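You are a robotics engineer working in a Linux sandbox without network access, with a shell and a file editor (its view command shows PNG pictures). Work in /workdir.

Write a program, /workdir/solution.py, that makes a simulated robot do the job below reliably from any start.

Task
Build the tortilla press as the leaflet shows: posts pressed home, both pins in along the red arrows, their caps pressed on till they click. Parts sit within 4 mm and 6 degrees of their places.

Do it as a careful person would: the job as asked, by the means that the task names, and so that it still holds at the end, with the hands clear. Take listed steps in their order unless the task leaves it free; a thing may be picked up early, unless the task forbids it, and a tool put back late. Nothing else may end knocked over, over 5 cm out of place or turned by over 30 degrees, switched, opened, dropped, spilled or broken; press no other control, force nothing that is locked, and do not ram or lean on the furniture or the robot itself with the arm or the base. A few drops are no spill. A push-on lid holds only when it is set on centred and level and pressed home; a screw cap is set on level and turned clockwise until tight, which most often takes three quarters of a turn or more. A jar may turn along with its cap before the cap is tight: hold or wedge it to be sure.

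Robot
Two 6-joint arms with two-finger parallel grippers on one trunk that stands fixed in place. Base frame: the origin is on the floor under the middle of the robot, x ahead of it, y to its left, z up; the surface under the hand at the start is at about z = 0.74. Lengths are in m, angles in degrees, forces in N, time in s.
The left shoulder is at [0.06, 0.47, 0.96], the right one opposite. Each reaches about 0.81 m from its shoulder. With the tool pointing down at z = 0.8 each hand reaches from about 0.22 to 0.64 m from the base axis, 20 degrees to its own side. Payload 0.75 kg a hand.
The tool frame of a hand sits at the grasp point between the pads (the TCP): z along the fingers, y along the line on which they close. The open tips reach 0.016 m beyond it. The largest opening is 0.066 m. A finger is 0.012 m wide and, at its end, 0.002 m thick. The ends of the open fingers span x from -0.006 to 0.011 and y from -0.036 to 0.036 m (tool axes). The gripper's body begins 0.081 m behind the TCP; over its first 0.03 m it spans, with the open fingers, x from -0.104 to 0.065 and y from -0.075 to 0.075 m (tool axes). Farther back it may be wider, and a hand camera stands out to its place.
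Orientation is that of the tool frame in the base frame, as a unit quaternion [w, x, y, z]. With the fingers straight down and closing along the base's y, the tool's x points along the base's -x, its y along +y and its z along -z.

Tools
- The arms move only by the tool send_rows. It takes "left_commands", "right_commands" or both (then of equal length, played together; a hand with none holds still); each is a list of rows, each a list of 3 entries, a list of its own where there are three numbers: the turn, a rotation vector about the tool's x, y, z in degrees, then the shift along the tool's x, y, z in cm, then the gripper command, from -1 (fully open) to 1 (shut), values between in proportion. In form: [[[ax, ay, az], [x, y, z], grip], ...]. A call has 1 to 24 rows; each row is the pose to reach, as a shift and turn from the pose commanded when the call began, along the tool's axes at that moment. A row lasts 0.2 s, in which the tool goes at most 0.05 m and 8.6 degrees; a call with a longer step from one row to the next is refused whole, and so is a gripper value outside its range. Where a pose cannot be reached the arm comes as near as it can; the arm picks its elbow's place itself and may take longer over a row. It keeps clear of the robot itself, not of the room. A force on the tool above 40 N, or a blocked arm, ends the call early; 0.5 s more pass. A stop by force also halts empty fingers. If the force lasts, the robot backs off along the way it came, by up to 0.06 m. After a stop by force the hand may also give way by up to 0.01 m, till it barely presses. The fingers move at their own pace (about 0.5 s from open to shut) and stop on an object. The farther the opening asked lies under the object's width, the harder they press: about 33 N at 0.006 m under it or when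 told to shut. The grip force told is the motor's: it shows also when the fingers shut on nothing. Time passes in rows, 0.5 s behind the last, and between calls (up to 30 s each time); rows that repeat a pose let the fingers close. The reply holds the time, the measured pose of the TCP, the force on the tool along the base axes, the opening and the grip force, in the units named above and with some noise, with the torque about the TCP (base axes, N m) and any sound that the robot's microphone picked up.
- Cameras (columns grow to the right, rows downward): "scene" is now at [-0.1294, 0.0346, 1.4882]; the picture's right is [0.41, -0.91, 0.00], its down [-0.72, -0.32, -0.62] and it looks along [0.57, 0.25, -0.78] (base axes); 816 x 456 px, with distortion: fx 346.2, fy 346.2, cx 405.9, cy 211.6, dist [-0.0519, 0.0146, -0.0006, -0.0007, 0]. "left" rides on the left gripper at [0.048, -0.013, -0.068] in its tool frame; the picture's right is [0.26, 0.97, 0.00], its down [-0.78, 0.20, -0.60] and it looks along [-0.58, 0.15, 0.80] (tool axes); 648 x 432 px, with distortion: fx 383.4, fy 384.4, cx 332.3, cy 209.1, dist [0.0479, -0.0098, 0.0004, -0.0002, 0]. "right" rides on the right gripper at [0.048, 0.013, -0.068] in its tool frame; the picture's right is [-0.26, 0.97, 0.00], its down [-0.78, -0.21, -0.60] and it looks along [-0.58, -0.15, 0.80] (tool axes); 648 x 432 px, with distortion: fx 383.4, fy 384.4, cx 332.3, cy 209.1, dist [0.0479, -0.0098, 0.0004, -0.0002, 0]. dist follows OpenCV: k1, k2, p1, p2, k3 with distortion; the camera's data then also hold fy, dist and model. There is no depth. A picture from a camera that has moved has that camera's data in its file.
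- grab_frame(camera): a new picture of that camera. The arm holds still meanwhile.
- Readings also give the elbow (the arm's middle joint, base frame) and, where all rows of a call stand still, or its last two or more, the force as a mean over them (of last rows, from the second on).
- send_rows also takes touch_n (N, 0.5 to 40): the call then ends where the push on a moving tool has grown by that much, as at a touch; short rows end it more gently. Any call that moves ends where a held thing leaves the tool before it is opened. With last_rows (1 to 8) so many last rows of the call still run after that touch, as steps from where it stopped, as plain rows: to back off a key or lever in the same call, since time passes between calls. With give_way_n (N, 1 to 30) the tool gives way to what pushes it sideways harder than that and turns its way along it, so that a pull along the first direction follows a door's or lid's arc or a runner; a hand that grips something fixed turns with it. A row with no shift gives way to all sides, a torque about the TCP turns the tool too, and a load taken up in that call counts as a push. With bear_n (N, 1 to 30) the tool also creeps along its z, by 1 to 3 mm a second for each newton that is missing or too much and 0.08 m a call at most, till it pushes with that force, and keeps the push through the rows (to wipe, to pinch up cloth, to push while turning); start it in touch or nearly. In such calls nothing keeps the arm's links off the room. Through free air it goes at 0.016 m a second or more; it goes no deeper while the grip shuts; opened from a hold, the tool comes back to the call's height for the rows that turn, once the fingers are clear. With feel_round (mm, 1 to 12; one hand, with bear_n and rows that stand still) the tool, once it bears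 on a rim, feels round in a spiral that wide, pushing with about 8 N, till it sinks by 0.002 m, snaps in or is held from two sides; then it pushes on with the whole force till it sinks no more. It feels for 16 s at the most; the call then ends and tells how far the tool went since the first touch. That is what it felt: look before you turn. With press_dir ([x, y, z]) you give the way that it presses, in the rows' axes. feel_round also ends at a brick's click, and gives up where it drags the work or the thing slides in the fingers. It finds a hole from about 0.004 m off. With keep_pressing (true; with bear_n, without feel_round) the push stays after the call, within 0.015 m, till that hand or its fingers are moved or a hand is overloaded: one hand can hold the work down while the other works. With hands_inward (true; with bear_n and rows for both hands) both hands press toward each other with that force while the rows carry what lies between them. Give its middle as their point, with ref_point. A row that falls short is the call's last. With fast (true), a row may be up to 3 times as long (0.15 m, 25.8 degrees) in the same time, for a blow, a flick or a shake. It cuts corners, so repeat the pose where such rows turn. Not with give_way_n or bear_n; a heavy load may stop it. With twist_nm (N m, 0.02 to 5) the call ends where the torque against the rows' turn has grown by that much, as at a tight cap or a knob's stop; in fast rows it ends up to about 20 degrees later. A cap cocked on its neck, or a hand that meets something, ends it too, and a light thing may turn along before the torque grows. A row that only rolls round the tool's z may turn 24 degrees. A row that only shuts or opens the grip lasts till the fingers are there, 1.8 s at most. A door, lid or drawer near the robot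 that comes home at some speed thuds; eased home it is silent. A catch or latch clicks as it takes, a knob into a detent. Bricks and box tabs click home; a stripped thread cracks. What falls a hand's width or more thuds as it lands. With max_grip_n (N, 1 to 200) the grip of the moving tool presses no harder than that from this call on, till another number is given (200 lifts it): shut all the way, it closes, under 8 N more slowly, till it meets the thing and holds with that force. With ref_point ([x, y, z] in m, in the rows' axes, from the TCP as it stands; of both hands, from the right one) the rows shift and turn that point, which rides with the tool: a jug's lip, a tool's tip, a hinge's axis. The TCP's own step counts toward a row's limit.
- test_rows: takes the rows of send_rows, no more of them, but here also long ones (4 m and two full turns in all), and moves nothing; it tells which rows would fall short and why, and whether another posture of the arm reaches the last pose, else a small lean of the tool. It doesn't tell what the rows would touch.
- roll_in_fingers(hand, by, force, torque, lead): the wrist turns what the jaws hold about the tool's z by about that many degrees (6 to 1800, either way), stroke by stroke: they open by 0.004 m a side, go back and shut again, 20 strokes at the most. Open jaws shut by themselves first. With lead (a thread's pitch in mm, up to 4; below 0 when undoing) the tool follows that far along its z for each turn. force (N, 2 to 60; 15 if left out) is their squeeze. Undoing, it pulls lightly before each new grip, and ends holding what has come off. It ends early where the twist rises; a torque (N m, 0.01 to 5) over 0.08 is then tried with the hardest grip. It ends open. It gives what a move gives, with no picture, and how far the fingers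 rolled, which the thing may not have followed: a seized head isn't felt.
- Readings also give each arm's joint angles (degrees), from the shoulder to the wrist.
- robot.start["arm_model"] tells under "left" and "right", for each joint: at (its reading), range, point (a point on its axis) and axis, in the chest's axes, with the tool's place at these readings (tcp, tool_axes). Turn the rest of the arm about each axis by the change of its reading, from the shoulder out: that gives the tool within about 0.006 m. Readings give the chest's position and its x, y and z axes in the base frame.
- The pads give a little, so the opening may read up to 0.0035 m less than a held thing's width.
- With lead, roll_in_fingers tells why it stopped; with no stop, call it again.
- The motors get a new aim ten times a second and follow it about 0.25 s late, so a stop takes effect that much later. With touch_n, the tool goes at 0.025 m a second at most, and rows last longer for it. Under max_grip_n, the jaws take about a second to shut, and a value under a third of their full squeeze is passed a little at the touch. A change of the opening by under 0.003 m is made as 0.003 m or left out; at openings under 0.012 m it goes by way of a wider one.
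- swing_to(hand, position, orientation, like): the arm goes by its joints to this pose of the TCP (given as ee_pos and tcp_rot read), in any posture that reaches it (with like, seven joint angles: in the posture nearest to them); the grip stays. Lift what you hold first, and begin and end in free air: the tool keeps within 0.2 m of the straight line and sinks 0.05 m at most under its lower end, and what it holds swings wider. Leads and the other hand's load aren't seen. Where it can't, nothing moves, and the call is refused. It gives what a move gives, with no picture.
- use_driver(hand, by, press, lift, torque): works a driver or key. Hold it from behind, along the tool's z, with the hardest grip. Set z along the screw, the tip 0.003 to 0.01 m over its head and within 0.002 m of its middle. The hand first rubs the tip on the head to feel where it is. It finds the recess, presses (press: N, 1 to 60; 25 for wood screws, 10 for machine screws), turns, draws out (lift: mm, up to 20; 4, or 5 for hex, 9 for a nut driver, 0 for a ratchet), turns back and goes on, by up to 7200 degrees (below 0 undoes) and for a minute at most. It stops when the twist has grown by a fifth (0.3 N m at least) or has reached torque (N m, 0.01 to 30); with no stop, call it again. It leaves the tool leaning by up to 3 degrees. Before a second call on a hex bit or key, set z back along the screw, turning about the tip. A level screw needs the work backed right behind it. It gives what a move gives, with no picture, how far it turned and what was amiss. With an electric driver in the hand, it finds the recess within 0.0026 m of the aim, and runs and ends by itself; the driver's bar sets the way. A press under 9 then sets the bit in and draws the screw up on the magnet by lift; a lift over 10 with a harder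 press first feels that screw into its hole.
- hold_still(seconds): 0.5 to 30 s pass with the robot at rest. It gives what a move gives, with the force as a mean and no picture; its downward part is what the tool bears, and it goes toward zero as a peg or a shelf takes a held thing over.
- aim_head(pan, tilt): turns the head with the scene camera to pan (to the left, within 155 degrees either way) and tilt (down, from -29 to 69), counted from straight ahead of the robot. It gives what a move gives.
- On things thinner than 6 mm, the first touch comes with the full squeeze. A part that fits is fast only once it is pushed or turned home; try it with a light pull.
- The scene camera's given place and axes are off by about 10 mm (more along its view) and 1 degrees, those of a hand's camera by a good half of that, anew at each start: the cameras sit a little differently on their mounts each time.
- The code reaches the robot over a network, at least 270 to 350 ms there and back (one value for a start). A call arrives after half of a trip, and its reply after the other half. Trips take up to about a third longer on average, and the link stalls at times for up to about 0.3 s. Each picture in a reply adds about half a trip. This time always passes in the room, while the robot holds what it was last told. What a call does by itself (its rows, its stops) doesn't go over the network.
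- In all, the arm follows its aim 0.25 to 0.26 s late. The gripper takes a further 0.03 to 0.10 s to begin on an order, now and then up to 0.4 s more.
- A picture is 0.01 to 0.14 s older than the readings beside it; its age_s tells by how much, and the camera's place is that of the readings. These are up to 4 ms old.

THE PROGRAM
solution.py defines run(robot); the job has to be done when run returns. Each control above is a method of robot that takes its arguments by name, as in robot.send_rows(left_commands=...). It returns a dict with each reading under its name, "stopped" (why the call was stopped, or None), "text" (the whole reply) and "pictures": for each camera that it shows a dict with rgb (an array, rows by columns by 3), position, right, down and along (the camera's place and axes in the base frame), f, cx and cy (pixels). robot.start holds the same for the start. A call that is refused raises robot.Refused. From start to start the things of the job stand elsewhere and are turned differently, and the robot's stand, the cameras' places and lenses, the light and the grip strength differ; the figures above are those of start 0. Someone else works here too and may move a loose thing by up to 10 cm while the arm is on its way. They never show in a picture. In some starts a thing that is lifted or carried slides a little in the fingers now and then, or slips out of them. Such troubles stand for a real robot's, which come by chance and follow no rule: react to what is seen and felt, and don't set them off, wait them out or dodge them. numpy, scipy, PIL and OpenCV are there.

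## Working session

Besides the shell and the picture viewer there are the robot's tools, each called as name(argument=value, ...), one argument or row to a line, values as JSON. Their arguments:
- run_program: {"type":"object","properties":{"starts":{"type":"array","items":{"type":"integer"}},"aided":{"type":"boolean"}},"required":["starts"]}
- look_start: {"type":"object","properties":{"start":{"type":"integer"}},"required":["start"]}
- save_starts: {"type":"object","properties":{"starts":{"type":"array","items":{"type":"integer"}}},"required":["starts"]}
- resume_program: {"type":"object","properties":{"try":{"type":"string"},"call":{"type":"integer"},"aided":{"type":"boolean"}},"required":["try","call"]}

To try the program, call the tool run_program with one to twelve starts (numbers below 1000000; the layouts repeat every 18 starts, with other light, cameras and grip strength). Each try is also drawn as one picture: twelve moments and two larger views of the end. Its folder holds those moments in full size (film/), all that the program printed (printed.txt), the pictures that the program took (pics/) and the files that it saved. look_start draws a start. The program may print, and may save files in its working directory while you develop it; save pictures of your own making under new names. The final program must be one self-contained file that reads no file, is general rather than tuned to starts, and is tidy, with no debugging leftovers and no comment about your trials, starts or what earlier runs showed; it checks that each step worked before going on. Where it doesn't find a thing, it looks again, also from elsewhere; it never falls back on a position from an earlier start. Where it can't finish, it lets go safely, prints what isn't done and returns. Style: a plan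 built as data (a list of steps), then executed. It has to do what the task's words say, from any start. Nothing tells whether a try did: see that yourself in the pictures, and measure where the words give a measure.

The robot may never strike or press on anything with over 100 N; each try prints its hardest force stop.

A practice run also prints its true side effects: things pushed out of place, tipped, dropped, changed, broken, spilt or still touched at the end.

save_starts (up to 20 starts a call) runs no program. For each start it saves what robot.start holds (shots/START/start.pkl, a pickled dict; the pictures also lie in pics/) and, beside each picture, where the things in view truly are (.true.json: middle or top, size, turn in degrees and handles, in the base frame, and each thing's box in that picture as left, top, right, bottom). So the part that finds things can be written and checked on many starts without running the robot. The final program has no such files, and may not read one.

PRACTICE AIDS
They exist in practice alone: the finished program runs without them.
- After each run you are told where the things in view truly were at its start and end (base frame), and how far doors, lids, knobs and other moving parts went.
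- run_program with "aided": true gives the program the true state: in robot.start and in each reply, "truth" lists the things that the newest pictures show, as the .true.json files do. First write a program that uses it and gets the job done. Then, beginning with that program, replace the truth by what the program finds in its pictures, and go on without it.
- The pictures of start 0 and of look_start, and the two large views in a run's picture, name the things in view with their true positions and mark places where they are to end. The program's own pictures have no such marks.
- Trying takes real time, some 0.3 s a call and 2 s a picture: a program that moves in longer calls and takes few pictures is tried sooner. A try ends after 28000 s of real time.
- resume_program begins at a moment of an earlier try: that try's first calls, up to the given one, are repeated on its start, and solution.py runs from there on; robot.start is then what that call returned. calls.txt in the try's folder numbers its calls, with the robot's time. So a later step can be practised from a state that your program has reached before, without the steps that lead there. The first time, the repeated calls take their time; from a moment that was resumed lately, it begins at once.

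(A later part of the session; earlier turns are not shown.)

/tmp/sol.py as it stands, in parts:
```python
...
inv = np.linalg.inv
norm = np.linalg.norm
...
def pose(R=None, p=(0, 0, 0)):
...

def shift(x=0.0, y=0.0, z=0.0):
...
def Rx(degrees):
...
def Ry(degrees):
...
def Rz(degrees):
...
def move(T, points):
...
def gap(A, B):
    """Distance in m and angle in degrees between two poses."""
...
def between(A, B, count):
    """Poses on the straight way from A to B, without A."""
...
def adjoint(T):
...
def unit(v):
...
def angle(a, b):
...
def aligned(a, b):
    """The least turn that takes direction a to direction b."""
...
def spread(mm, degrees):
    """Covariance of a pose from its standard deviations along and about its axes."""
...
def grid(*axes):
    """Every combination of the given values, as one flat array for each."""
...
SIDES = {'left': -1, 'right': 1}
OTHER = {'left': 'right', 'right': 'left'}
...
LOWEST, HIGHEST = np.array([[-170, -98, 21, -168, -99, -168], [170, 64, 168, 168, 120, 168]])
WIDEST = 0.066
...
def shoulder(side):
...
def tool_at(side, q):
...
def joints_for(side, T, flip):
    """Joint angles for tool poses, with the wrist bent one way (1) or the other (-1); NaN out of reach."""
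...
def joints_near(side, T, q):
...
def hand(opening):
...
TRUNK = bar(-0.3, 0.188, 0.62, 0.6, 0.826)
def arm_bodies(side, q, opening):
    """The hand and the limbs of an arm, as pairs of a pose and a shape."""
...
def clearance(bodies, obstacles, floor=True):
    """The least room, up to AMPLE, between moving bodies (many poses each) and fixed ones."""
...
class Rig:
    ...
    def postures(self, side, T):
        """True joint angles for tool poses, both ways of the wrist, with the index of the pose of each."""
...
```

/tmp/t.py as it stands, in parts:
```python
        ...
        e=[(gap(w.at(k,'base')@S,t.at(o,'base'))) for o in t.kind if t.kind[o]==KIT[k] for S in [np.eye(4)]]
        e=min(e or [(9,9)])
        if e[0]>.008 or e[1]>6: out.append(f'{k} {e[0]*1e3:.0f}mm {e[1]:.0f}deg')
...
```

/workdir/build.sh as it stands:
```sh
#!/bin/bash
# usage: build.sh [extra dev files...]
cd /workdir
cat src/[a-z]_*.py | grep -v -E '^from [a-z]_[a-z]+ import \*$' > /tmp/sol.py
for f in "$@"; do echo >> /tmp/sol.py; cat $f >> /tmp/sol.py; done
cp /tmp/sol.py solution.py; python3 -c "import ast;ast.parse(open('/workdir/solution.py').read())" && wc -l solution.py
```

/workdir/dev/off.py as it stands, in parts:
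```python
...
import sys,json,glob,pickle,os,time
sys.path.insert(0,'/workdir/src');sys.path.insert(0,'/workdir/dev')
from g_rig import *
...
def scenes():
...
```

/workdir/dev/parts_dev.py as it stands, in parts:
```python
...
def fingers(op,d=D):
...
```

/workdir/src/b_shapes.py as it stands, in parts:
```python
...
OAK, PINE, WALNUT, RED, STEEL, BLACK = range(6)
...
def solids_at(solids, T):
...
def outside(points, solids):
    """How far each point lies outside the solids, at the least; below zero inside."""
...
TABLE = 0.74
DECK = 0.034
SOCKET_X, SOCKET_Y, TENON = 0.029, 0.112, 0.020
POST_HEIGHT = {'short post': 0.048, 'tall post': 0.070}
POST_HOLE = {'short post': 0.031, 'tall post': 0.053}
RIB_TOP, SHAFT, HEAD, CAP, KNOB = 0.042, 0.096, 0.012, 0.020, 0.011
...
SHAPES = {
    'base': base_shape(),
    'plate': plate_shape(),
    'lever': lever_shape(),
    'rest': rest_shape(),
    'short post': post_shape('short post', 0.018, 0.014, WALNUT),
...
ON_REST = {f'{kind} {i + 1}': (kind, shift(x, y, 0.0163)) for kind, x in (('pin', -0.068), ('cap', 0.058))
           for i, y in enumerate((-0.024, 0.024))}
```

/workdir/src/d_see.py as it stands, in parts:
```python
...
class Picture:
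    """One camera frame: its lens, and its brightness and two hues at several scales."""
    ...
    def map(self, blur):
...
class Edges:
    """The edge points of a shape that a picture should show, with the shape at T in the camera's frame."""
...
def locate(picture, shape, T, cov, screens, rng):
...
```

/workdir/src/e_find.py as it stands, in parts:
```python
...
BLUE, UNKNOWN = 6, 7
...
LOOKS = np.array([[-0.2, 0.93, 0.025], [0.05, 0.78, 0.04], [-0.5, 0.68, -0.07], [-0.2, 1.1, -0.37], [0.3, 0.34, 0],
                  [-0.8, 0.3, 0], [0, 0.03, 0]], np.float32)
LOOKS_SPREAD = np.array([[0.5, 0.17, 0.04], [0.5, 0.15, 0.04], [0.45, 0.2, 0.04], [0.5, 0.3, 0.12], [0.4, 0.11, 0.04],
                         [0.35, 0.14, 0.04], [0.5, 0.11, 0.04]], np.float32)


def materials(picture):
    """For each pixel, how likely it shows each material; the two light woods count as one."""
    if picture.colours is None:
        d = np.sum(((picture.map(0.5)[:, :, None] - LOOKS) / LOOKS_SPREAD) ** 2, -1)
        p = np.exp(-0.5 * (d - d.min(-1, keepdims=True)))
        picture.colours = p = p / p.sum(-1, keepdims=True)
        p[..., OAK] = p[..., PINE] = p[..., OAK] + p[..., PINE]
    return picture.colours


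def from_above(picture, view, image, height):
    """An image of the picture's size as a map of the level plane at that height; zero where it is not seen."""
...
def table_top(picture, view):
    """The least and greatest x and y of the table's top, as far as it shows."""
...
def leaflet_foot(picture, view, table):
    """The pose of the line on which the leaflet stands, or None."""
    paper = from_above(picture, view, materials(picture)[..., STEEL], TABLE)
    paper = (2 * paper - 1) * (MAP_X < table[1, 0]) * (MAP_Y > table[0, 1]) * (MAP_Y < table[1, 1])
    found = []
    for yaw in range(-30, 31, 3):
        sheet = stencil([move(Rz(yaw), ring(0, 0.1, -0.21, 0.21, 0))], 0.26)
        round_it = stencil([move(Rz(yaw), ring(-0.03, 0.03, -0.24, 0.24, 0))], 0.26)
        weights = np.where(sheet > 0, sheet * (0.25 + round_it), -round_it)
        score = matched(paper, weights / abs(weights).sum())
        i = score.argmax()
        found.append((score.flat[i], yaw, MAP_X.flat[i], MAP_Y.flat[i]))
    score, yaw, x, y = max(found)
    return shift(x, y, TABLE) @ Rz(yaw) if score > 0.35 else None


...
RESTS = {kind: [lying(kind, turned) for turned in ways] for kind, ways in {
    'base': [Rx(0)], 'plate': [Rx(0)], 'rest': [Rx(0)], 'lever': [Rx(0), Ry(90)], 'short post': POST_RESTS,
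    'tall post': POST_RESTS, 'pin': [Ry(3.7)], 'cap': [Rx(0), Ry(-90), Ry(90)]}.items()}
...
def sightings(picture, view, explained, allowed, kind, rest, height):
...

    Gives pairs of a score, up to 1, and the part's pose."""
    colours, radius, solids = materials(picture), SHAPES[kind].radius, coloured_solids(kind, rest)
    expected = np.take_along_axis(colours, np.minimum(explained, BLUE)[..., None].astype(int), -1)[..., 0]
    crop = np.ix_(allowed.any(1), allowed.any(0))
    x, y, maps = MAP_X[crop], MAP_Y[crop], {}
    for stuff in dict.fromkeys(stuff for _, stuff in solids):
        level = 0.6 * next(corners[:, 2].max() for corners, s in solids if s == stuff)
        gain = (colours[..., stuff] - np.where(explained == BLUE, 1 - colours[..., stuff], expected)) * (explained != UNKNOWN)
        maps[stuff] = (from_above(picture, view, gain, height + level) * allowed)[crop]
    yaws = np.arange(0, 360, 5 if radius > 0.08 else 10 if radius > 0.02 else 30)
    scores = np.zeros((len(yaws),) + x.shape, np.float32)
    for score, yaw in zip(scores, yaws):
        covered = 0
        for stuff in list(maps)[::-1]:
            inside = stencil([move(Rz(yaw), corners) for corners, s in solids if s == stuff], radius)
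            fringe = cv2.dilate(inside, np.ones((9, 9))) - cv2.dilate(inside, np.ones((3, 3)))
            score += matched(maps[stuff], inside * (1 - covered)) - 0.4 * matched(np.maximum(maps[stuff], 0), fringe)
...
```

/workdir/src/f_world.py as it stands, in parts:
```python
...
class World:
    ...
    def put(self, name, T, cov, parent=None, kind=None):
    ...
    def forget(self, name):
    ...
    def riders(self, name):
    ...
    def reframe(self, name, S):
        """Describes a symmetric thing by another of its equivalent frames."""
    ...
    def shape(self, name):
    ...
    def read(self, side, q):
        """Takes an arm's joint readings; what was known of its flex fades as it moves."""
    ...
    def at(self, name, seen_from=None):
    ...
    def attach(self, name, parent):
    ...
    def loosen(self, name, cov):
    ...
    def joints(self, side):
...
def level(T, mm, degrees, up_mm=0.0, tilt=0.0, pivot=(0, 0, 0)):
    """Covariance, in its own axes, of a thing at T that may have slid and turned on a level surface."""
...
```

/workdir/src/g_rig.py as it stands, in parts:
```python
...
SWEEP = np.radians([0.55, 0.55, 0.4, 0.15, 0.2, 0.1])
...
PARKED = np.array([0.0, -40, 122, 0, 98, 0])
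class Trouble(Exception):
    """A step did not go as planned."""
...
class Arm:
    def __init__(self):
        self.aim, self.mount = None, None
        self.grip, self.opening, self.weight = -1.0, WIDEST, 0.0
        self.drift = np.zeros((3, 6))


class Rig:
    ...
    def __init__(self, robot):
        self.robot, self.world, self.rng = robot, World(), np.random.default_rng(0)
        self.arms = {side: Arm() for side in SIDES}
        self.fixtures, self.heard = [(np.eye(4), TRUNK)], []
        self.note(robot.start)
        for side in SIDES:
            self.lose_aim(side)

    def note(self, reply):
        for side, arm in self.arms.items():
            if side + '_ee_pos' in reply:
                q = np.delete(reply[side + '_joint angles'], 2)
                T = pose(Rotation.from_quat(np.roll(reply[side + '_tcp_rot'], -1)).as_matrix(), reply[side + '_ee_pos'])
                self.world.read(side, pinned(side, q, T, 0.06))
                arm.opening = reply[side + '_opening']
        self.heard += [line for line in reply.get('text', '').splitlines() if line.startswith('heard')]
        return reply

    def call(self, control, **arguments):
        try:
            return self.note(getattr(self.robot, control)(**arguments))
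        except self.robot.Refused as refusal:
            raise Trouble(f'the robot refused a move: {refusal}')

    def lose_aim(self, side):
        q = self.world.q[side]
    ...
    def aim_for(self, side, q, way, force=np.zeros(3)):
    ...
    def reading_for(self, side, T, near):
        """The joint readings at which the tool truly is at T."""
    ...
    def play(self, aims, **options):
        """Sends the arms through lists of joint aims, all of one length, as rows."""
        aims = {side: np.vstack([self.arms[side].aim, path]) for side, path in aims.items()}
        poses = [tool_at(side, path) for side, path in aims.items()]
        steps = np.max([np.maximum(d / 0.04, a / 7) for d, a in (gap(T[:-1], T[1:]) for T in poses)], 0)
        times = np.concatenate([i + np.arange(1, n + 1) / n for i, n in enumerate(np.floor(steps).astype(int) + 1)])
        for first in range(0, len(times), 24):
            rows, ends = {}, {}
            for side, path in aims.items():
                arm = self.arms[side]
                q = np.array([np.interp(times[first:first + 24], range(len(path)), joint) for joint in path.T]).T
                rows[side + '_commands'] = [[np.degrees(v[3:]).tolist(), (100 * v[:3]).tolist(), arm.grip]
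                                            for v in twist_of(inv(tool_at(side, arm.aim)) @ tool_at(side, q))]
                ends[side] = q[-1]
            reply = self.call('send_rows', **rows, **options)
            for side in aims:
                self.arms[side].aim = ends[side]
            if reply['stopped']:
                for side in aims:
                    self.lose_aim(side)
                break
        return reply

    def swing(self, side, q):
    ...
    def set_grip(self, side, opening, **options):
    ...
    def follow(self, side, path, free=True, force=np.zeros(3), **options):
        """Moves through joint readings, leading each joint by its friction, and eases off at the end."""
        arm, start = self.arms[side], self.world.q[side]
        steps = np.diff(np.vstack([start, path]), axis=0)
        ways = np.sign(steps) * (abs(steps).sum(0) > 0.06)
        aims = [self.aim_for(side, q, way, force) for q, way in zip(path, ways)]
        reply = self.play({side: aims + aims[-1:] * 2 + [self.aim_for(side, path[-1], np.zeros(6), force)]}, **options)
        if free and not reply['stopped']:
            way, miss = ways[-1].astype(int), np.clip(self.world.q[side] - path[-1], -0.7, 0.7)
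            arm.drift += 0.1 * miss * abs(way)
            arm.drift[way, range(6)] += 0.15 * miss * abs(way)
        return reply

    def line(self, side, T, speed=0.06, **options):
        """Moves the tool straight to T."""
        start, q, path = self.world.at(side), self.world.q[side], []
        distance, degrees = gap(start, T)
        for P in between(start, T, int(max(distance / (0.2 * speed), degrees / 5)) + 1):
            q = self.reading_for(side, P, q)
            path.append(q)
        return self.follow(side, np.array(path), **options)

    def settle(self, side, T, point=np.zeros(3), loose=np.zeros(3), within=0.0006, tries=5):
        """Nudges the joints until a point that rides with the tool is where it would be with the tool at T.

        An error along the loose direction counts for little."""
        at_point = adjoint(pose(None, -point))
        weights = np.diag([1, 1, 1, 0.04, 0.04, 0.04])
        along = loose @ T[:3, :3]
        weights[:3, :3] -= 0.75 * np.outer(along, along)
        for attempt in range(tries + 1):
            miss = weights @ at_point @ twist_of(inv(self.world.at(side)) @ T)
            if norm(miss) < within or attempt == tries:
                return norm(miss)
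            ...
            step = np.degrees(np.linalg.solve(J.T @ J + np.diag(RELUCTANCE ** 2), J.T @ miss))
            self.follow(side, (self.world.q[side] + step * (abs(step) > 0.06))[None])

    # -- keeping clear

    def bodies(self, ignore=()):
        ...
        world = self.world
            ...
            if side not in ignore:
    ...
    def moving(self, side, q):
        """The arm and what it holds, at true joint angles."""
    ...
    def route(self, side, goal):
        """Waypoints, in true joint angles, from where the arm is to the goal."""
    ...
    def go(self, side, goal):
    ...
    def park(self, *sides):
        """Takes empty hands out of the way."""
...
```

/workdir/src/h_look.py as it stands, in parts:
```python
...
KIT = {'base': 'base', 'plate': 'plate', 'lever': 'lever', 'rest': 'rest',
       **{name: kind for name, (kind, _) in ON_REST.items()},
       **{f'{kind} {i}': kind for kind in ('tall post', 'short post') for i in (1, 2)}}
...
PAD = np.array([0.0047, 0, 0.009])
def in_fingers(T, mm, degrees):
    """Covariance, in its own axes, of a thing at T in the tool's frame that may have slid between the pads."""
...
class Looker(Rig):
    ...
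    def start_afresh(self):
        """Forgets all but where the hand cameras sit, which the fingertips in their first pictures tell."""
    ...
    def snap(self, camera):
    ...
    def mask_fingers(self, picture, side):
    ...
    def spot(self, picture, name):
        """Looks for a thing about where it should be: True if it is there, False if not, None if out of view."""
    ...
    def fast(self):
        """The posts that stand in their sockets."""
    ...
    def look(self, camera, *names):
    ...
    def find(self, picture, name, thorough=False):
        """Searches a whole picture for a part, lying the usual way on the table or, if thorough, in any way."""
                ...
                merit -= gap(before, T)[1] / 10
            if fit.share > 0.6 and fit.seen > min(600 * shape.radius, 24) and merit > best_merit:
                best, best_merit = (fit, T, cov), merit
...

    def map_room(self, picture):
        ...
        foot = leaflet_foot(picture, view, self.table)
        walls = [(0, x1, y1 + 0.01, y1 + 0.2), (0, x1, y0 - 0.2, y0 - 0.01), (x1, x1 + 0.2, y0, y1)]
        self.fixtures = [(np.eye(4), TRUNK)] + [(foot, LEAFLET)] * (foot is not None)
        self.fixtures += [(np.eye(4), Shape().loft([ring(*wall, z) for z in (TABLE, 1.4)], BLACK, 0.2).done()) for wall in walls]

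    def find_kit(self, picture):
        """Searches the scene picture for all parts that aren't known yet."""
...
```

View /tmp/m1.png

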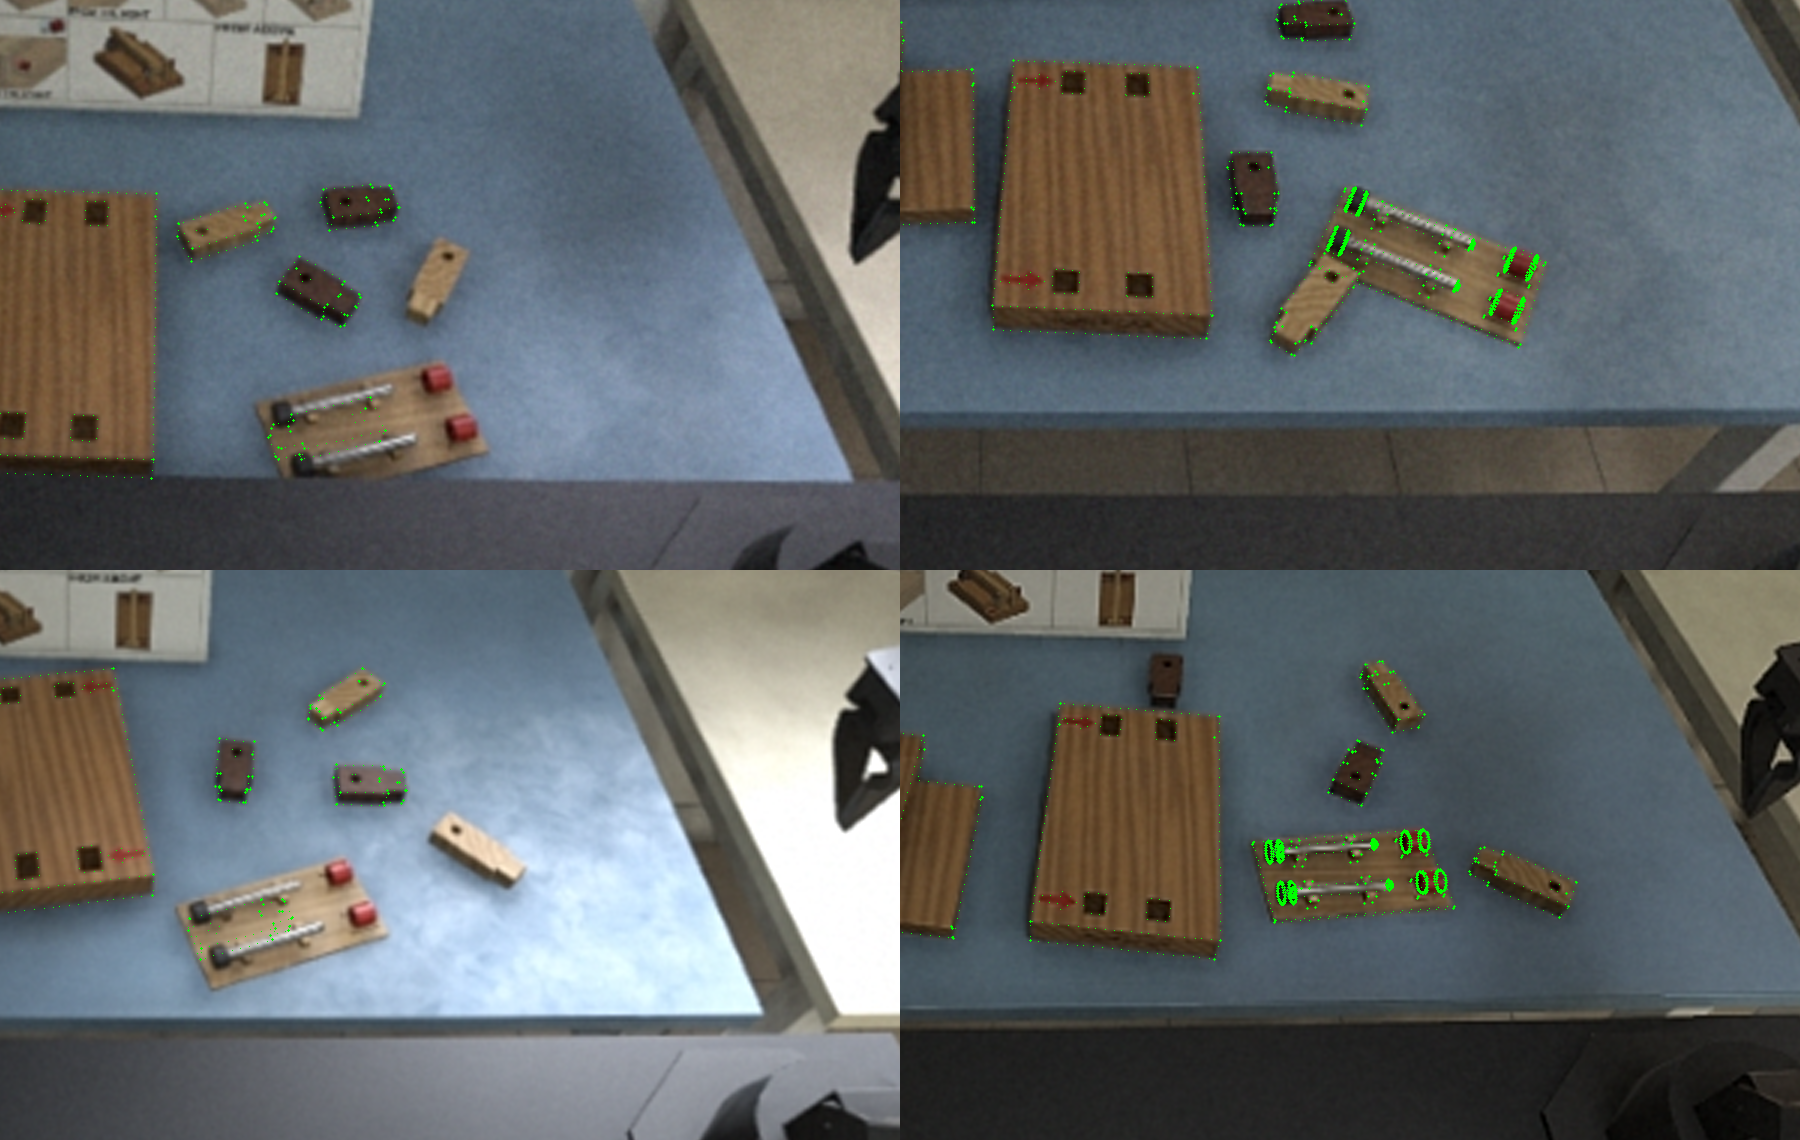

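```bash
cd /workdir && python3 - <<'E'
s=open('src/e_find.py').read()
s=s.replace('''        d = np.sum(((picture.map(0.5)[:, :, None] - LOOKS) / LOOKS_SPREAD) ** 2, -1)
''','''        d = np.min([np.sum(((picture.map(0.5)[:, :, None] - LOOKS - share * (GLARE - LOOKS)) / LOOKS_SPREAD) ** 2, -1) + 4 * share
                    for share in (0, 0.35)], 0)
''')
s=s.replace('''                         [0.35, 0.14, 0.04], [0.5, 0.11, 0.04]], np.float32)
''','''                         [0.35, 0.14, 0.04], [0.5, 0.11, 0.04]], np.float32)
GLARE = np.float32([0.7, 0.33, 0])
''')
s=s.replace('''        gain = (colours[..., stuff] - np.where(explained == BLUE, 1 - colours[..., stuff], expected)) * (explained != UNKNOWN)
''','''        own = colours[..., stuff]
        gain = np.where(explained == BLUE, own - 0.25 * (1 - own) - 0.75 * expected, own - expected) * (explained != UNKNOWN)
''')
open('src/e_find.py','w').write(s)
s=open('src/h_look.py').read()
s=s.replace("fit.seen > min(600 * shape.radius, 24)","fit.seen > min(330 * shape.radius, 24)")
s=s.replace('''        walls = [(0, x1, y1 + 0.01, y1 + 0.2), (0, x1, y0 - 0.2, y0 - 0.01), (x1, x1 + 0.2, y0, y1)]
''','''        y0, y1 = min(y0, -0.62), max(y1, 0.555)
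        walls = [(0, x1, y1 + 0.01, y1 + 0.2), (0, x1, y0 - 0.2, y0), (x1, x1 + 0.2, y0, y1)]
''')
open('src/h_look.py','w').write(s)
E
sed -i "s/e=min(e or \[(9,9)\])/e=min(e or [(0,0)])/" /tmp/t.py; cp /tmp/t.py dev/tfind.py; python3 dev/tfind.py
```

```text
18 9.5 [ 0.21 -0.59  0.87  0.67] [645. 137.   9.] [12.1 18.9 -0.  -0.  -0.   1.4] [] min share 0.85
19 8.7 [ 0.24 -0.65  0.86  0.61] [609.  95.   0.] [-3.8  1.7  0.1 -0.   0.  -0. ] [] min share 0.87
20 8.8 [ 0.23 -0.59  0.86  0.67] [627. -43.  -3.] [-9.3  1.9  0.1  0.   0.  -0.7] [] min share 0.8
21 9.2 [ 0.21 -0.66  0.83  0.6 ] [0. 0. 0.] [ 7.8 26.9  0.2 -0.1  0.   0.6] ['tall post 2 245mm 131deg', 'short post 2 MISSING'] min share 0.6
22 9.4 [ 0.22 -0.73  0.9   0.55] [ 633. -115.    6.] [ 3.2 -5.3  0.1 -0.   0.   0.7] [] min share 0.83
23 8.9 [ 0.23 -0.58  0.91  0.7 ] [639. 128.  -6.] [ 0.8 -5.  -0.1  0.1  0.  -0.3] [] min share 0.84
24 8.9 [ 0.24 -0.62  0.91  0.66] [717. -73.   0.] [-8.4 -2.2 -0.   0.   0.  -0.7] [] min share 0.86
25 8.6 [ 0.25 -0.66  0.98  0.63] [ 732. -148.    3.] [-3.2  2.7  0.   0.   0.   0.2] [] min share 0.8
26 9.0 [ 0.3  -0.72  1.01  0.55] [780. -13.   3.] [ 1.4  3.4  0.   0.   0.  -0.4] ['tall post 2 24mm 60deg'] min share 0.82
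27 9.1 [ 0.25 -0.64  1.    0.63] [738. -37.  -6.] [22.8 -4.3 -0.  -0.1 -0.   1.5] [] min share 0.87
28 9.1 [ 0.32 -0.68  1.06  0.59] [810. -91.  -6.] [-1.8 21.1 -0.   0.1  0.   0.2] [] min share 0.79
29 9.5 [ 0.3  -0.62  1.04  0.67] [798. -55.   0.] [-12.1  -0.9  -0.    0.    0.    0.4] [] min share 0.86
30 9.0 [ 0.23 -0.61  0.91  0.66] [660.  95.   0.] [-1.7 -4.   0.1  0.   0.  -0.3] [] min share 0.89
31 9.3 [ 0.24 -0.66  0.94  0.64] [ 702. -148.    6.] [-14.2  -6.9  -0.    0.    0.    0.4] [] min share 0.81
32 8.4 [ 0.24 -0.56  0.86  0.71] [654. -55.   0.] [-11.1  -1.5  -0.    0.    0.   -0.1] [] min share 0.8
33 8.5 [ 0.24 -0.54  0.94  0.7 ] [678. 113.  -3.] [ 8.1 -6.5  0.  -0.  -0.   0.1] [] min share 0.81
34 8.7 [ 0.24 -0.47  0.93  0.82] [672. 209.  12.] [25.3  1.8 -0.1 -0.1 -0.   1.3] [] min share 0.9
35 8.6 [ 0.25 -0.73  0.97  0.54] [726.  14.  -3.] [ 1.6  1.9  0.   0.   0.  -0.1] [] min share 0.84
```

```bash
cd /workdir && python3 - <<'E'
s=open('src/e_find.py').read()
s=s.replace('''    paper = from_above(picture, view, materials(picture)[..., STEEL], TABLE)
''','''    light, warmth, _ = np.moveaxis(picture.map(0.5), -1, 0)
    paper = from_above(picture, view, (light > -0.15) & (warmth > 0.18) & (warmth < 0.66), TABLE)
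''')
s=s.replace("if score > 0.35 else None","if score > 0.25 else None")
open('src/e_find.py','w').write(s)
E
cat > /tmp/t3.py <<'E'
import sys;sys.path.insert(0,'/workdir/dev');sys.path.insert(0,'/workdir/src')
from off import *
import e_find
src=open('src/e_find.py').read().replace("return shift(x, y, TABLE) @ Rz(yaw) if score > 0.25 else None","return round(float(score),2),yaw,round(x,3),round(y,3)");exec(src)
for n,d,p,tr in scenes():
    v=inv(p.told);print(n,leaflet_foot(p,v,table_top(p,v)),end='; ')
E
python3 /tmp/t3.py
cat > src/i_plan.py <<'E'
from h_look import *
from typing import NamedTuple

# ---------------------------------------------------------------- choosing grasps and postures

TIP = 0.0158
ROUND_PARTS = ('pin', 'cap')
WEIGHT = {'plate': 5.0, 'lever': 1.0, 'pin': 0.65}


class Place(NamedTuple):
    """Where a part belongs on the base: it goes in along a way, for a stroke, led by a point of its own."""
    kind: str
    goal: np.ndarray
    way: np.ndarray
    stroke: float
    lead: tuple


class Grasps(NamedTuple):
    """Tool poses in a part's frame, with the width between the pads and a cost for each."""
    poses: np.ndarray
    widths: np.ndarray
    costs: np.ndarray

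    def only(self, index):
        return Grasps(*(field[np.atleast_1d(index)] for field in self))


def pinches(point, closing, angles, depth, width, cost=0.0):
    """Grasps about a point, closing along an axis of the part, with the fingertips that far past the point."""
    angles, rolls = grid(angles, [0, 180])
    across = {'x': Rz(-90), 'y': Rz(0), 'z': Rx(90)}[closing]
    poses = pose(None, point) @ across @ Ry(angles) @ Rz(rolls) @ shift(-PAD[0], 0, depth - TIP)
    return Grasps(poses, np.full(len(poses), width), np.full(len(poses), cost))


def joined(*sets):
    return Grasps(*map(np.concatenate, zip(*sets)))


def post_grasps(kind, width):
    top, around = POST_HEIGHT[kind], np.arange(0, 360, 15)
    return joined(pinches((0, 0, top - 0.018), 'y', around, 0.006, width),
                  pinches((0, 0, top - 0.028), 'y', around, 0.006, width, 0.2),
                  pinches((0, 0, top - 0.029), 'x', around, 0.007, 0.02, 0.3))


GRASPS = {
    'short post': post_grasps('short post', 0.036),
    'tall post': post_grasps('tall post', 0.032),
    'plate': pinches((0, 0.006, 0.0305), 'x', np.arange(130, 231, 10), 0.007, 0.036),
    'lever': joined(*[pinches((0, y, 0.011), closing, np.r_[-45:46:15, 135:226:15] + turned, 0.007, width, cost)
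                      for y, cost in ((0.117, 0), (0.085, 0.6), (0.149, 0.6))
                      for closing, width, turned in (('x', 0.036, 0), ('z', 0.022, 90))]),
    'pin': joined(pinches((-0.0065, 0, 0), 'y', np.arange(90, 181, 15), 0.005, 2 * KNOB),
                  pinches((0.046, 0, 0), 'y', np.arange(135, 226, 15), 0.005, 0.0098)),
    'cap': pinches((0.011, 0, 0), 'y', np.arange(135, 271, 15), 0.006, 2 * KNOB),
}
SPINS = Rx(np.arange(0, 360, 15))
SAME = {'pin': SPINS, 'cap': SPINS, 'plate': Rx([0]), 'lever': np.array([Rx(0), shift(z=0.022) @ Ry(180)]),
        'short post': Rz([0, 180]), 'tall post': Rz([0, 180])}
OPEN_BY, LET_GO_BY = 0.016, 0.010


def strain(q):
    """How awkward postures are: near a joint's end, stretched out, or with the wrist straight."""
    margin = np.minimum(q - LOWEST, HIGHEST - q)
    cost = 2 * np.sum(np.clip(1 - margin / 16, 0, None) ** 2, -1)
    cost += (np.clip(60 - q[..., 2], 0, None) / 25) ** 2 + (np.clip(28 - abs(q[..., 4]), 0, None) / 14) ** 2
    return np.where((margin > 0.5).all(-1), cost, np.inf)


def pick_stops(T):
    """The tool's way to a grasp at T: hovering, close by, there and lifted."""
    return np.stack([shift(z=0.03) @ T @ shift(z=-0.035), T @ shift(z=-0.022), T, shift(z=0.04) @ T])


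def place_stops(T, way, stroke):
    """The tool's way to set a part in with the tool at T: hovering, entering, home and drawn back."""
    entering = pose(None, -(stroke + 0.003) * way) @ T
    return np.stack([pose(None, 0.025 * Z - 0.015 * way) @ entering, entering, T, T @ shift(z=-0.03)])


class Choice(NamedTuple):
    """For each of some grasps: the cost, the first posture, and which of the part's equivalent frames it is meant for."""
    costs: np.ndarray
    postures: np.ndarray
    frames: np.ndarray


class Planner(Looker):
    """Works out how a part gets from where it is into a hand that can set it in its place."""

    def rough(self, side, stops):
        """Cost of paths of tool poses by the arm's postures alone, and those postures, for both bends of the wrist."""
        q = np.stack([joints_for(side, stops, flip) for flip in (1, -1)], 1)
        cost = strain(q - self.world.offsets[side]).max(0) + 0.25 * norm((q[0] - PARKED) * SWEEP, axis=-1)
        return np.where(np.isfinite(cost) & (abs(np.diff(q, axis=0)).max((0, -1), initial=0) < 45), cost, np.inf), q

    def rate(self, side, stops, openings, obstacles, extra=0.0, most=160):
        """Cost of paths of tool poses, all things considered, and the posture at the start of each."""
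        costs, q = self.rough(side, stops)
        openings = np.broadcast_to(np.round(openings, 3), stops.shape[:2])
        low = (hand(0.03).skin @ stops[..., 2, :3, None] + stops[..., 2, 3, None, None]).min((0, 2, 3)) < TABLE - 0.003
        costs = np.where(low, np.inf, costs + extra)
        flips, paths = np.unravel_index(np.argsort(costs, None)[:min(most, np.isfinite(costs).sum())], costs.shape)
        crowding = np.zeros(len(paths))
        for k in reversed(range(len(stops))):
            for opening in np.unique(openings[k, paths]):
                some = np.flatnonzero((openings[k, paths] == opening) & np.isfinite(crowding))
                if len(some):
                    bodies = arm_bodies(side, q[k, flips[some], paths[some]], opening)
                    above = clearance(bodies, [])
                    room = clearance(bodies, obstacles, False) - 0.008 * (k == 0 and len(stops) > 1)
                    crowded = np.where((room < 0.001) | (above < 0.001), np.inf, 1.5 * np.clip(1 - room / 0.012, 0, None) ** 2)
                    crowding[some] = np.maximum(crowding[some], crowded)
        total = np.full(costs.shape, np.inf)
        total[flips, paths] = costs[flips, paths] + crowding
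        return total.min(0), q[0, total.argmin(0), range(total.shape[1])]

    def choose(self, side, frames, grasps, stops, openings, obstacles, extra=0.0):
        """Rates each grasp on each of a part's equivalent frames and keeps the best frame for each."""
        count = len(grasps.poses)
        paths = stops((frames[:, None] @ grasps.poses).reshape(-1, 4, 4))
        costs, q = self.rate(side, paths, np.tile(grasps.widths + np.array(openings)[:, None], len(frames)), obstacles,
                             np.tile(grasps.costs + extra, len(frames)))
        best = costs.reshape(-1, count).argmin(0)
        return Choice(costs[best * count + range(count)], q[best * count + range(count)], best)

    def around(self, name):
        """The obstacles to plan with: the arms make way, and the part itself is meant to be touched."""
        return self.bodies([name, *SIDES])

    def picks(self, side, name, grasps, T=None):
        T, kind = self.world.at(name) if T is None else T, KIT[name]
        frames = T @ (SPINS if kind in ROUND_PARTS else Rx([0]))
        if kind in ROUND_PARTS:
            frames = frames @ Rx(-np.degrees(np.arctan2(T[2, 1], T[2, 2])))
        tilt = angle((T @ grasps.poses)[:, :3, 2], -Z) * (kind in ('plate', 'lever'))
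        choice = self.choose(side, frames, grasps, pick_stops, [OPEN_BY] * 3 + [0], self.around(name), (tilt / 50) ** 2)
        return choice._replace(frames=frames[choice.frames])

    def placings(self, side, name, grasps, place):
        base = self.world.at('base')
        way, frames = base[:3, :3] @ place.way, base @ place.goal @ SAME[place.kind]
        slant = 0.0
        if place.kind in ROUND_PARTS:
            frames = pose(None, -0.004 * way) @ frames
            slant = 1.2 * (1 - grasps.poses[:, :3, 2] @ place.way)
        choice = self.choose(side, frames, grasps, lambda T: place_stops(T, way, place.stroke),
                             [0, 0, LET_GO_BY, LET_GO_BY], self.around(name), slant)
        return choice._replace(frames=SAME[place.kind][choice.frames])

    def holding(self, side):
        """The grasp that a hand has now."""
        return Grasps(inv(self.world.local[self.world.held(side)])[None], np.array([self.arms[side].opening]), np.zeros(1))

    def on_table(self, points, margin):
        return ((points[..., :2] > self.table[0] + margin) & (points[..., :2] < self.table[1] - margin)).all(-1)

    def free_spots(self, name, keep_off=()):
        """Poses in which a part could be set down on the table, well clear of all else."""
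        kind = KIT[name]
        shape = SHAPES[kind]
        x, y, yaw = grid(np.arange(0.27, 0.62, 0.04), np.arange(-0.48, 0.49, 0.04), np.arange(0, 360, 30))
        spots = shift(x, y, TABLE) @ Rz(yaw) @ RESTS[kind][1 if kind == 'cap' else 0]
        spots = spots[self.on_table(move(spots, shape.points), 0.025).all(1)]
        spots = spots[self.rng.permutation(len(spots))[:900]]
        return spots[clearance([(spots, shape)], self.around(name) + list(keep_off), False) > 0.028]

    def by_table(self, name, starts, ends, keep_off=()):
        """The cheapest way of setting a part down for another grasp: cost, giver, its grasp, the spot and the posture."""
        spots, grasps, kind = self.free_spots(name, keep_off), GRASPS[KIT[name]], KIT[name]
        if not len(spots):
            return (np.inf,)
        rest = RESTS[kind][1 if kind == 'cap' else 0]

        def cheapest(side, grasps, costs):
            """For each spot, roughly the least cost over the grasps that keep off the table."""
            above = clearance([(shift(z=TABLE) @ rest @ grasps.poses, hand(0.04))], []) > 0.001
            index = np.flatnonzero(above & np.isfinite(costs))
            index = index[np.argsort(costs[index])[:24]]
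            T = (spots[:, None] @ grasps.poses[index]).reshape(1, -1, 4, 4)
            return (self.rough(side, T)[0].min(0).reshape(len(spots), -1) + costs[index]).min(1, initial=np.inf)

        giving = np.array([cheapest(side, *start) for side, start in starts.items()])
        total = giving.min(0) + np.min([cheapest(side, grasps, costs) for side, costs in ends.items()], 0)
        best = (np.inf,)
        for i in np.argsort(total + 0.3 * self.rng.random(len(spots)))[:8]:
            if total[i] < best[0] - 0.3:
                giver = list(starts)[giving[:, i].argmin()]
                held, costs = starts[giver]
                down = self.setting_down(giver, name, held, spots[i], costs)
                up = min((self.picks(side, name, grasps, spots[i]).costs + after).min() for side, after in ends.items())
                k = down.costs.argmin()
                if down.costs[k] + up < best[0]:
                    best = (down.costs[k] + up, giver, k, spots[i], down.postures[k])
        return best

    def setting_down(self, side, name, grasps, spot, extra=0.0):
        return self.choose(side, spot[None], grasps, lambda T: place_stops(T, -Z, 0.005), [0, 0, LET_GO_BY, LET_GO_BY],
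                           self.around(name), extra)

    def by_air(self, name, giver, held, costs, after):
        """The cheapest way of passing a part to the other hand: cost, the giver's grasp and posture, the taker's."""
        kind, taker, rng, count = KIT[name], OTHER[giver], self.rng, 250
        grasps, obstacles = GRASPS[kind], self.around(name)
        wanted = np.flatnonzero(np.isfinite(after))
        wanted = wanted[np.argsort(after[wanted])[:24]]
        spin, wanted = grid(np.arange(0, 360, 30) if kind in ROUND_PARTS else [0], wanted)
        taking = Rx(spin) @ grasps.poses[wanted]
        where = shift(rng.uniform(0.33, 0.45, count), rng.uniform(-0.12, 0.12, count), rng.uniform(0.87, 0.94, count))
        tools = where @ Rz(SIDES[giver] * rng.uniform(20, 130, count)) @ Ry(rng.uniform(80, 180, count)) @ Rz(rng.uniform(0, 360, count))
        giving, giver_q = self.rate(giver, np.stack([tools, tools @ shift(z=-0.05)]), 0.05, obstacles, most=2 * count)
        usable, best = np.flatnonzero(np.isfinite(giving)), (np.inf,)
        for g in np.argsort(costs)[:5]:
            if not costs[g] < best[0] or not len(wanted) or not len(usable):
                break
            own, room = hand(held.widths[g] + LET_GO_BY), np.zeros(len(taking))
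            for width in np.unique(grasps.widths[wanted]):
                some = grasps.widths[wanted] == width
                room[some] = np.min([clearance([(taking[some] @ shift(z=-back), hand(width + OPEN_BY))],
                                               [(held.poses[g] @ shift(z=-away), own)], False)
                                     for back, away in ((0, 0), (0.012, 0), (0.03, 0), (0, 0.015))], 0)
            fits = np.flatnonzero(room > 0.0025)
            parts = tools[usable] @ inv(held.poses[g])
            T = (parts[:, None] @ taking[fits]).reshape(-1, 4, 4)
            extra = (giving[usable, None] + after[wanted[fits]] + 2 * np.clip(1 - room[fits] / 0.02, 0, None) ** 2).ravel()
            if not len(T):
                continue
            total, q = self.rate(taker, np.stack([T @ shift(z=-0.06), T]), 0.05, obstacles, extra + costs[g], 40)
            for i in np.argsort(total)[:min(12, np.isfinite(total).sum())]:
                a, t = usable[i // len(fits)], fits[i % len(fits)]
                arms = clearance(arm_bodies(taker, q[i][None], 0.05), arm_bodies(giver, giver_q[a], 0.05), False)[0]
                carried = clearance([(parts[[i // len(fits)]], SHAPES[kind])], obstacles)[0]
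                if arms > 0.02 and carried > 0.025:
                    if total[i] < best[0]:
                        best = (total[i], g, giver_q[a], Rx(spin[t]), grasps.only(wanted[t]), q[i])
                    break
        return best
E
```

```text
18 (0.8, 9, np.float64(0.645), np.float64(0.137)); 19 (0.83, 0, np.float64(0.609), np.float64(0.095)); 20 (0.83, -3, np.float64(0.624), np.float64(-0.043)); 21 (0.78, 0, np.float64(0.603), np.float64(0.005)); 22 (0.81, 3, np.float64(0.63), np.float64(-0.109)); 23 (0.8, -6, np.float64(0.639), np.float64(0.131)); 24 (0.85, 0, np.float64(0.717), np.float64(-0.07)); 25 (0.85, 3, np.float64(0.732), np.float64(-0.145)); 26 (0.83, 3, np.float64(0.78), np.float64(-0.013)); 27 (0.76, -6, np.float64(0.738), np.float64(-0.037)); 28 (0.82, -9, np.float64(0.81), np.float64(-0.088)); 29 (0.82, 0, np.float64(0.798), np.float64(-0.052)); 30 (0.79, 0, np.float64(0.66), np.float64(0.095)); 31 (0.82, 6, np.float64(0.702), np.float64(-0.145)); 32 (0.83, 0, np.float64(0.654), np.float64(-0.052)); 33 (0.8, -3, np.float64(0.678), np.float64(0.113)); 34 (0.81, 12, np.float64(0.672), np.float64(0.209)); 35 (0.83, -3, np.float64(0.726), np.float64(0.014)); 
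```

```bash
cd /workdir && python3 - <<'E'
s=open('src/g_rig.py').read()
s=s.replace('''        self.heard += [line for line in reply.get('text', '').splitlines() if line.startswith('heard')]
        return reply
''','''        self.heard += str(reply.get('heard') or '')
        return reply
''')
s=s.replace("self.fixtures, self.heard = [(np.eye(4), TRUNK)], []","self.fixtures, self.heard = [(np.eye(4), TRUNK)], ''")
s=s.replace("self.grip, self.opening, self.weight = -1.0, WIDEST, 0.0","self.grip, self.opening, self.width, self.weight = -1.0, WIDEST, 0.0, 0.0")
s=s.replace('''        try:
            return self.note(getattr(self.robot, control)(**arguments))
        except self.robot.Refused as refusal:
            raise Trouble(f'the robot refused a move: {refusal}')
''','''        try:
            reply = self.note(getattr(self.robot, control)(**arguments))
        except self.robot.Refused as refusal:
            raise Trouble(f'the robot refused a move: {refusal}')
        return reply

    def check_hands(self):
        for side, arm in self.arms.items():
            name = self.world.held(side)
            if name and arm.opening < arm.width - 0.005:
                self.world.attach(name, None)
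                self.world.forget(name)
                arm.weight = 0.0
                raise Trouble(f'the {name} slipped out of the {side} hand')
''')
s=s.replace('''                for side in aims:
                    self.lose_aim(side)
                break
        return reply
''','''                for side in aims:
                    self.lose_aim(side)
                break
        self.check_hands()
        return reply
''')
s=s.replace('''            self.lose_aim(side)
            raise Trouble(f'the arm was stopped: {reply["stopped"]}')
''','''            self.lose_aim(side)
        self.check_hands()
        if reply['stopped']:
            raise Trouble(f'the arm was stopped: {reply["stopped"]}')
''')
s=s.replace('''        if free and not reply['stopped']:
            way''','''        if free and reply['stopped']:
            raise Trouble(f'the arm was stopped: {reply["stopped"]}')
        if free:
            way''')
s=s.replace('''    # -- keeping clear
''','''    def push(self, loads):
        """Leans on things: each hand aims at a pose and, beyond it, as far as it takes to meet a force."""
        aims = {}
        for side, (T, force) in loads.items():
            aim = self.aim_for(side, self.reading_for(side, T, self.world.q[side]), np.zeros(6), force)
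            aims[side] = np.vstack([np.linspace(self.arms[side].aim, aim, 5)[1:], [aim] * 2])
        return self.play(aims)

    def relax(self, *sides):
        """Takes the load off hands where they stand."""
        self.push({side: (self.world.at(side), self.arms[side].weight * Z) for side in sides})

    # -- keeping clear
''')
open('src/g_rig.py','w').write(s)

s=open('src/i_plan.py').read()
s=s.replace("extra=0.0, most=160)","extra=0.0, most=400)")
s=s.replace('''            slant = 1.2 * (1 - grasps.poses[:, :3, 2] @ place.way)
''','''            slant = 1.2 * (1 - grasps.poses[:, :3, 2] @ place.way)
            slant = np.where((move(grasps.poses, PAD) - place.lead) @ place.way < -0.09 * (place.kind == 'pin'), slant, np.inf)
''')
s=s.replace('''        """The grasp that a hand has now."""
        return Grasps(inv(self.world.local[self.world.held(side)])[None], np.array([self.arms[side].opening]), np.zeros(1))
''','''        """The grasp that a hand has now, in each of the part's equivalent frames."""
        name = self.world.held(side)
        poses = inv(self.world.local[name] @ (Rx([0]) if KIT[name] in ROUND_PARTS else SAME[KIT[name]]))
        return Grasps(poses, np.full(len(poses), self.arms[side].opening), np.zeros(len(poses)))
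''')
s=s.replace('''def strain(q):''','''def nearest_goal(place, T):
    """Of the poses in which a part is in its place, the one nearest to T (in the base's frame)."""
    if place.kind in ROUND_PARTS:
        M = inv(place.goal) @ T
        return place.goal @ Rx(np.degrees(np.arctan2(M[2, 1] - M[1, 2], M[1, 1] + M[2, 2])))
    return min(place.goal @ SAME[place.kind], key=lambda goal: gap(goal, T)[1])


def strain(q):''')
open('src/i_plan.py','w').write(s)

s=open('src/h_look.py').read()
s+='''
    def take_stock(self):
        """Checks in a scene picture that the loose things are where they were, and searches for those that aren't."""
        world = self.world
        self.park()
        picture = self.snap('scene')
        for name in KIT:
            if name not in world.kind or world.parent[name] in (None, 'rest') and self.spot(picture, name) is False:
                if name in ON_REST or not self.find(picture, name):
                    self.find(picture, name, True)

    def seek(self, name):
        """Searches for a part with the hand cameras, all over the table."""
        world, (x0, _) = self.world, self.table[0]
        points = [np.array([x, y, TABLE]) for x in (x0 + 0.03, x0 + 0.28, x0 + 0.45) for y in (-0.1, 0.1, -0.36, 0.36)]
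        last = world.at(name)[:3, 3] if name in world.slots else np.array([0.1, 0, TABLE])
        for point in sorted(points, key=lambda point: norm(point - last)):
            side = 'left' if point[1] > 0 else 'right'
            self.park(OTHER[side])
            q = self.viewpoints(side, point, (0.3, 0.36), 140)
            if len(q) and not world.held(side):
                self.set_grip(side, WIDEST)
                self.go(side, q[0])
                picture = self.snap(side)
                if name not in ON_REST and self.find(picture, name) or self.find(picture, name, True):
                    return
        raise Trouble(f'the {KIT[name]} is nowhere to be seen')

    # -- where to look from

    def viewpoints(self, side, point, distances, lowest=105, keep_off=()):
        """Postures in which the hand's camera looks at a point, the easier ones first."""
        world, rng, n = self.world, self.rng, 2000
        eye = pose(None, point) @ Rz(rng.uniform(-180, 180, n)) @ Ry(rng.uniform(lowest, 180, n)) @ Rz(rng.uniform(-180, 180, n))
        T = eye @ shift(z=-rng.choice(distances, n)) @ Rx(rng.uniform(-12, 3, n)) @ inv(world.local[side + ' camera'])
        q = np.vstack([joints_for(side, T, flip) for flip in (1, -1)])
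        read = q - world.offsets[side]
        q = q[((read > LOWEST + 4) & (read < HIGHEST - 4)).all(1) & (abs(q[:, 4]) > 12)]
        q = q[np.argsort(norm((q - world.joints(side)) * SWEEP, axis=1) + rng.uniform(0, 0.5, len(q)))[:300]]
        return q[clearance(self.moving(side, q), self.bodies([side]) + list(keep_off)) > 0.032] if len(q) else q

    def take_view(self, side, point, groups, distances=(0.15, 0.2, 0.26), keep_off=()):
        """Brings the hand's camera to where it tells most about how groups of things lie near a point."""
        world, camera = self.world, side + ' camera'
        postures = self.viewpoints(side, point, distances, keep_off=keep_off)[:36]
        lens = self.mask_fingers(Picture(self.robot.start['pictures'][side]), side)
        screens = {name: solids_at(self.screens(camera, name), world.at(camera)) for group in groups for name in group}

        def doubt(q):
            view, total = inv(tool_at(side, q) @ world.local[camera]), 0
            for group in groups:
                info = inv(spread(4, 3))
                for name in group:
                    T = world.at(name)
                    edges = Edges(lens, world.shape(name), view @ T, solids_at(screens[name], view), pitch=6)
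                    J = np.einsum('nk,nkj->nj', edges.normal, edges.jacobian)[lens.index(edges.uv)[1]]
                    J = J @ adjoint(inv(T) @ pose(None, point))
                    info = info + 0.6 * J.T @ J * (len(J) > 8)
                cov = inv(info)
                total += np.trace(cov[:3, :3]) + 0.04 ** 2 * np.trace(cov[3:, 3:])
            return np.sqrt(total) + 0.0003 * norm((q - world.joints(side)) * SWEEP)

        for q in sorted(postures, key=doubt)[:3]:
            try:
                way = self.route(side, q)
            except Trouble:
                continue
            for stop in way:
                self.swing(side, stop - world.offsets[side])
            return True
        return False

    # -- the first look

    def survey(self):
        """Finds the kit and learns from it how the cameras sit and how far off the arms' readings are."""
        self.park()
        self.call('aim_head', pan=0, tilt=53)
        self.start_afresh()
        world, first = self.world, self.snap('scene')
        self.map_room(first)
        self.find_kit(first)
        if 'base' not in world.kind:
            raise Trouble('the base is not in view')
        big = [name for name in world.kind if name not in ON_REST]
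        before = {name: world.at(name, 'scene camera') for name in big}
        for side in SIDES:
            for offset in ((-0.13, 0, 0.03), (0.1, 0, 0.03), (-0.08, -SIDES[side] * 0.2, 0)):
                if self.take_view(side, world.at('base')[:3, 3] + offset, [['base']], (0.25, 0.3)):
                    if self.look(side, *big)['base'] is False:
                        raise Trouble('the base is not where it was')
            self.park(side)
        last = self.snap('scene')
        for name, T in before.items():
            a, b = (locate(picture, SHAPES[KIT[name]], T, level(world.at(name), 2, 2, 0.1, 0.1), self.screens('scene camera', name), self.rng)
                    for picture in (first, last))
            if b.share < a.share - 0.25 or gap(a.T, b.T)[0] > 0.003:
                raise Trouble(f'the {KIT[name]} was moved while the cameras were being lined up on it')
        self.map_room(last)
        for name in KIT:
            if name not in world.kind:
                self.seek(name)
                self.find_kit(last)
'''
open('src/h_look.py','w').write(s)
E
cat > src/j_handle.py <<'E'
from i_plan import *

# ---------------------------------------------------------------- handling parts

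SET_DOWN_COST, PASS_COST = 3.0, 3.5
BASE_SPOT, BASE_LEEWAY = np.array([0.385, -0.005]), np.array([0.02, 0.03])
WALL_GRASPS = pinches((0, 0, DECK - 0.005), 'x', np.arange(160, 201, 10), 0.007, 0.033)


def nearer_side(point):
    return min(SIDES, key=lambda side: norm(point - shoulder(side)))


def dragged(T, grip, shifts, steps=6):
    """Poses of the base while a point on it is drawn by each of the shifts, and the rest trails along."""
    path = [np.tile(T, (len(shifts), 1, 1))]
    for _ in range(steps):
        point = move(path[-1], grip)
        spin = np.cross(point - path[-1][:, :3, 3], shifts / steps)[:, 2] / (grip[:2] @ grip[:2] + 0.0095)
        path.append(pose(None, point + shifts / steps) @ Rz(np.degrees(spin)) @ pose(None, -point) @ path[-1])
    return np.array(path)


class Handler(Planner):
    """Picks parts up, sets them down, passes them from hand to hand and slides them on the table."""

    def confirm(self, side, name):
        """Makes sure with the hand's camera that a loose part is about where it is thought to be."""
        world, before = self.world, self.world.at(name)
        picture = self.snap(side)
        seen = self.spot(picture, name)
        if world.parent[name] not in (None, 'rest'):
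            return
        if seen is False or seen and KIT[name] not in ROUND_PARTS and picture.fits[name].share < 0.75:
            if not self.find(picture, name, True) and not seen:
                if name != 'base':
                    world.forget(name)
                raise Trouble(f'the {KIT[name]} is no longer there')
        distance, degrees = gap(before, world.at(name))
        if distance > 0.015 or degrees > 12:
            raise Trouble(f'the {KIT[name]} lies otherwise than expected')

    def close_on(self, side, name, grasp, posture):
        """Goes by way of a posture to a grasp on a thing and shuts the fingers on it."""
        world, G, width = self.world, grasp.poses[0], grasp.widths[0]
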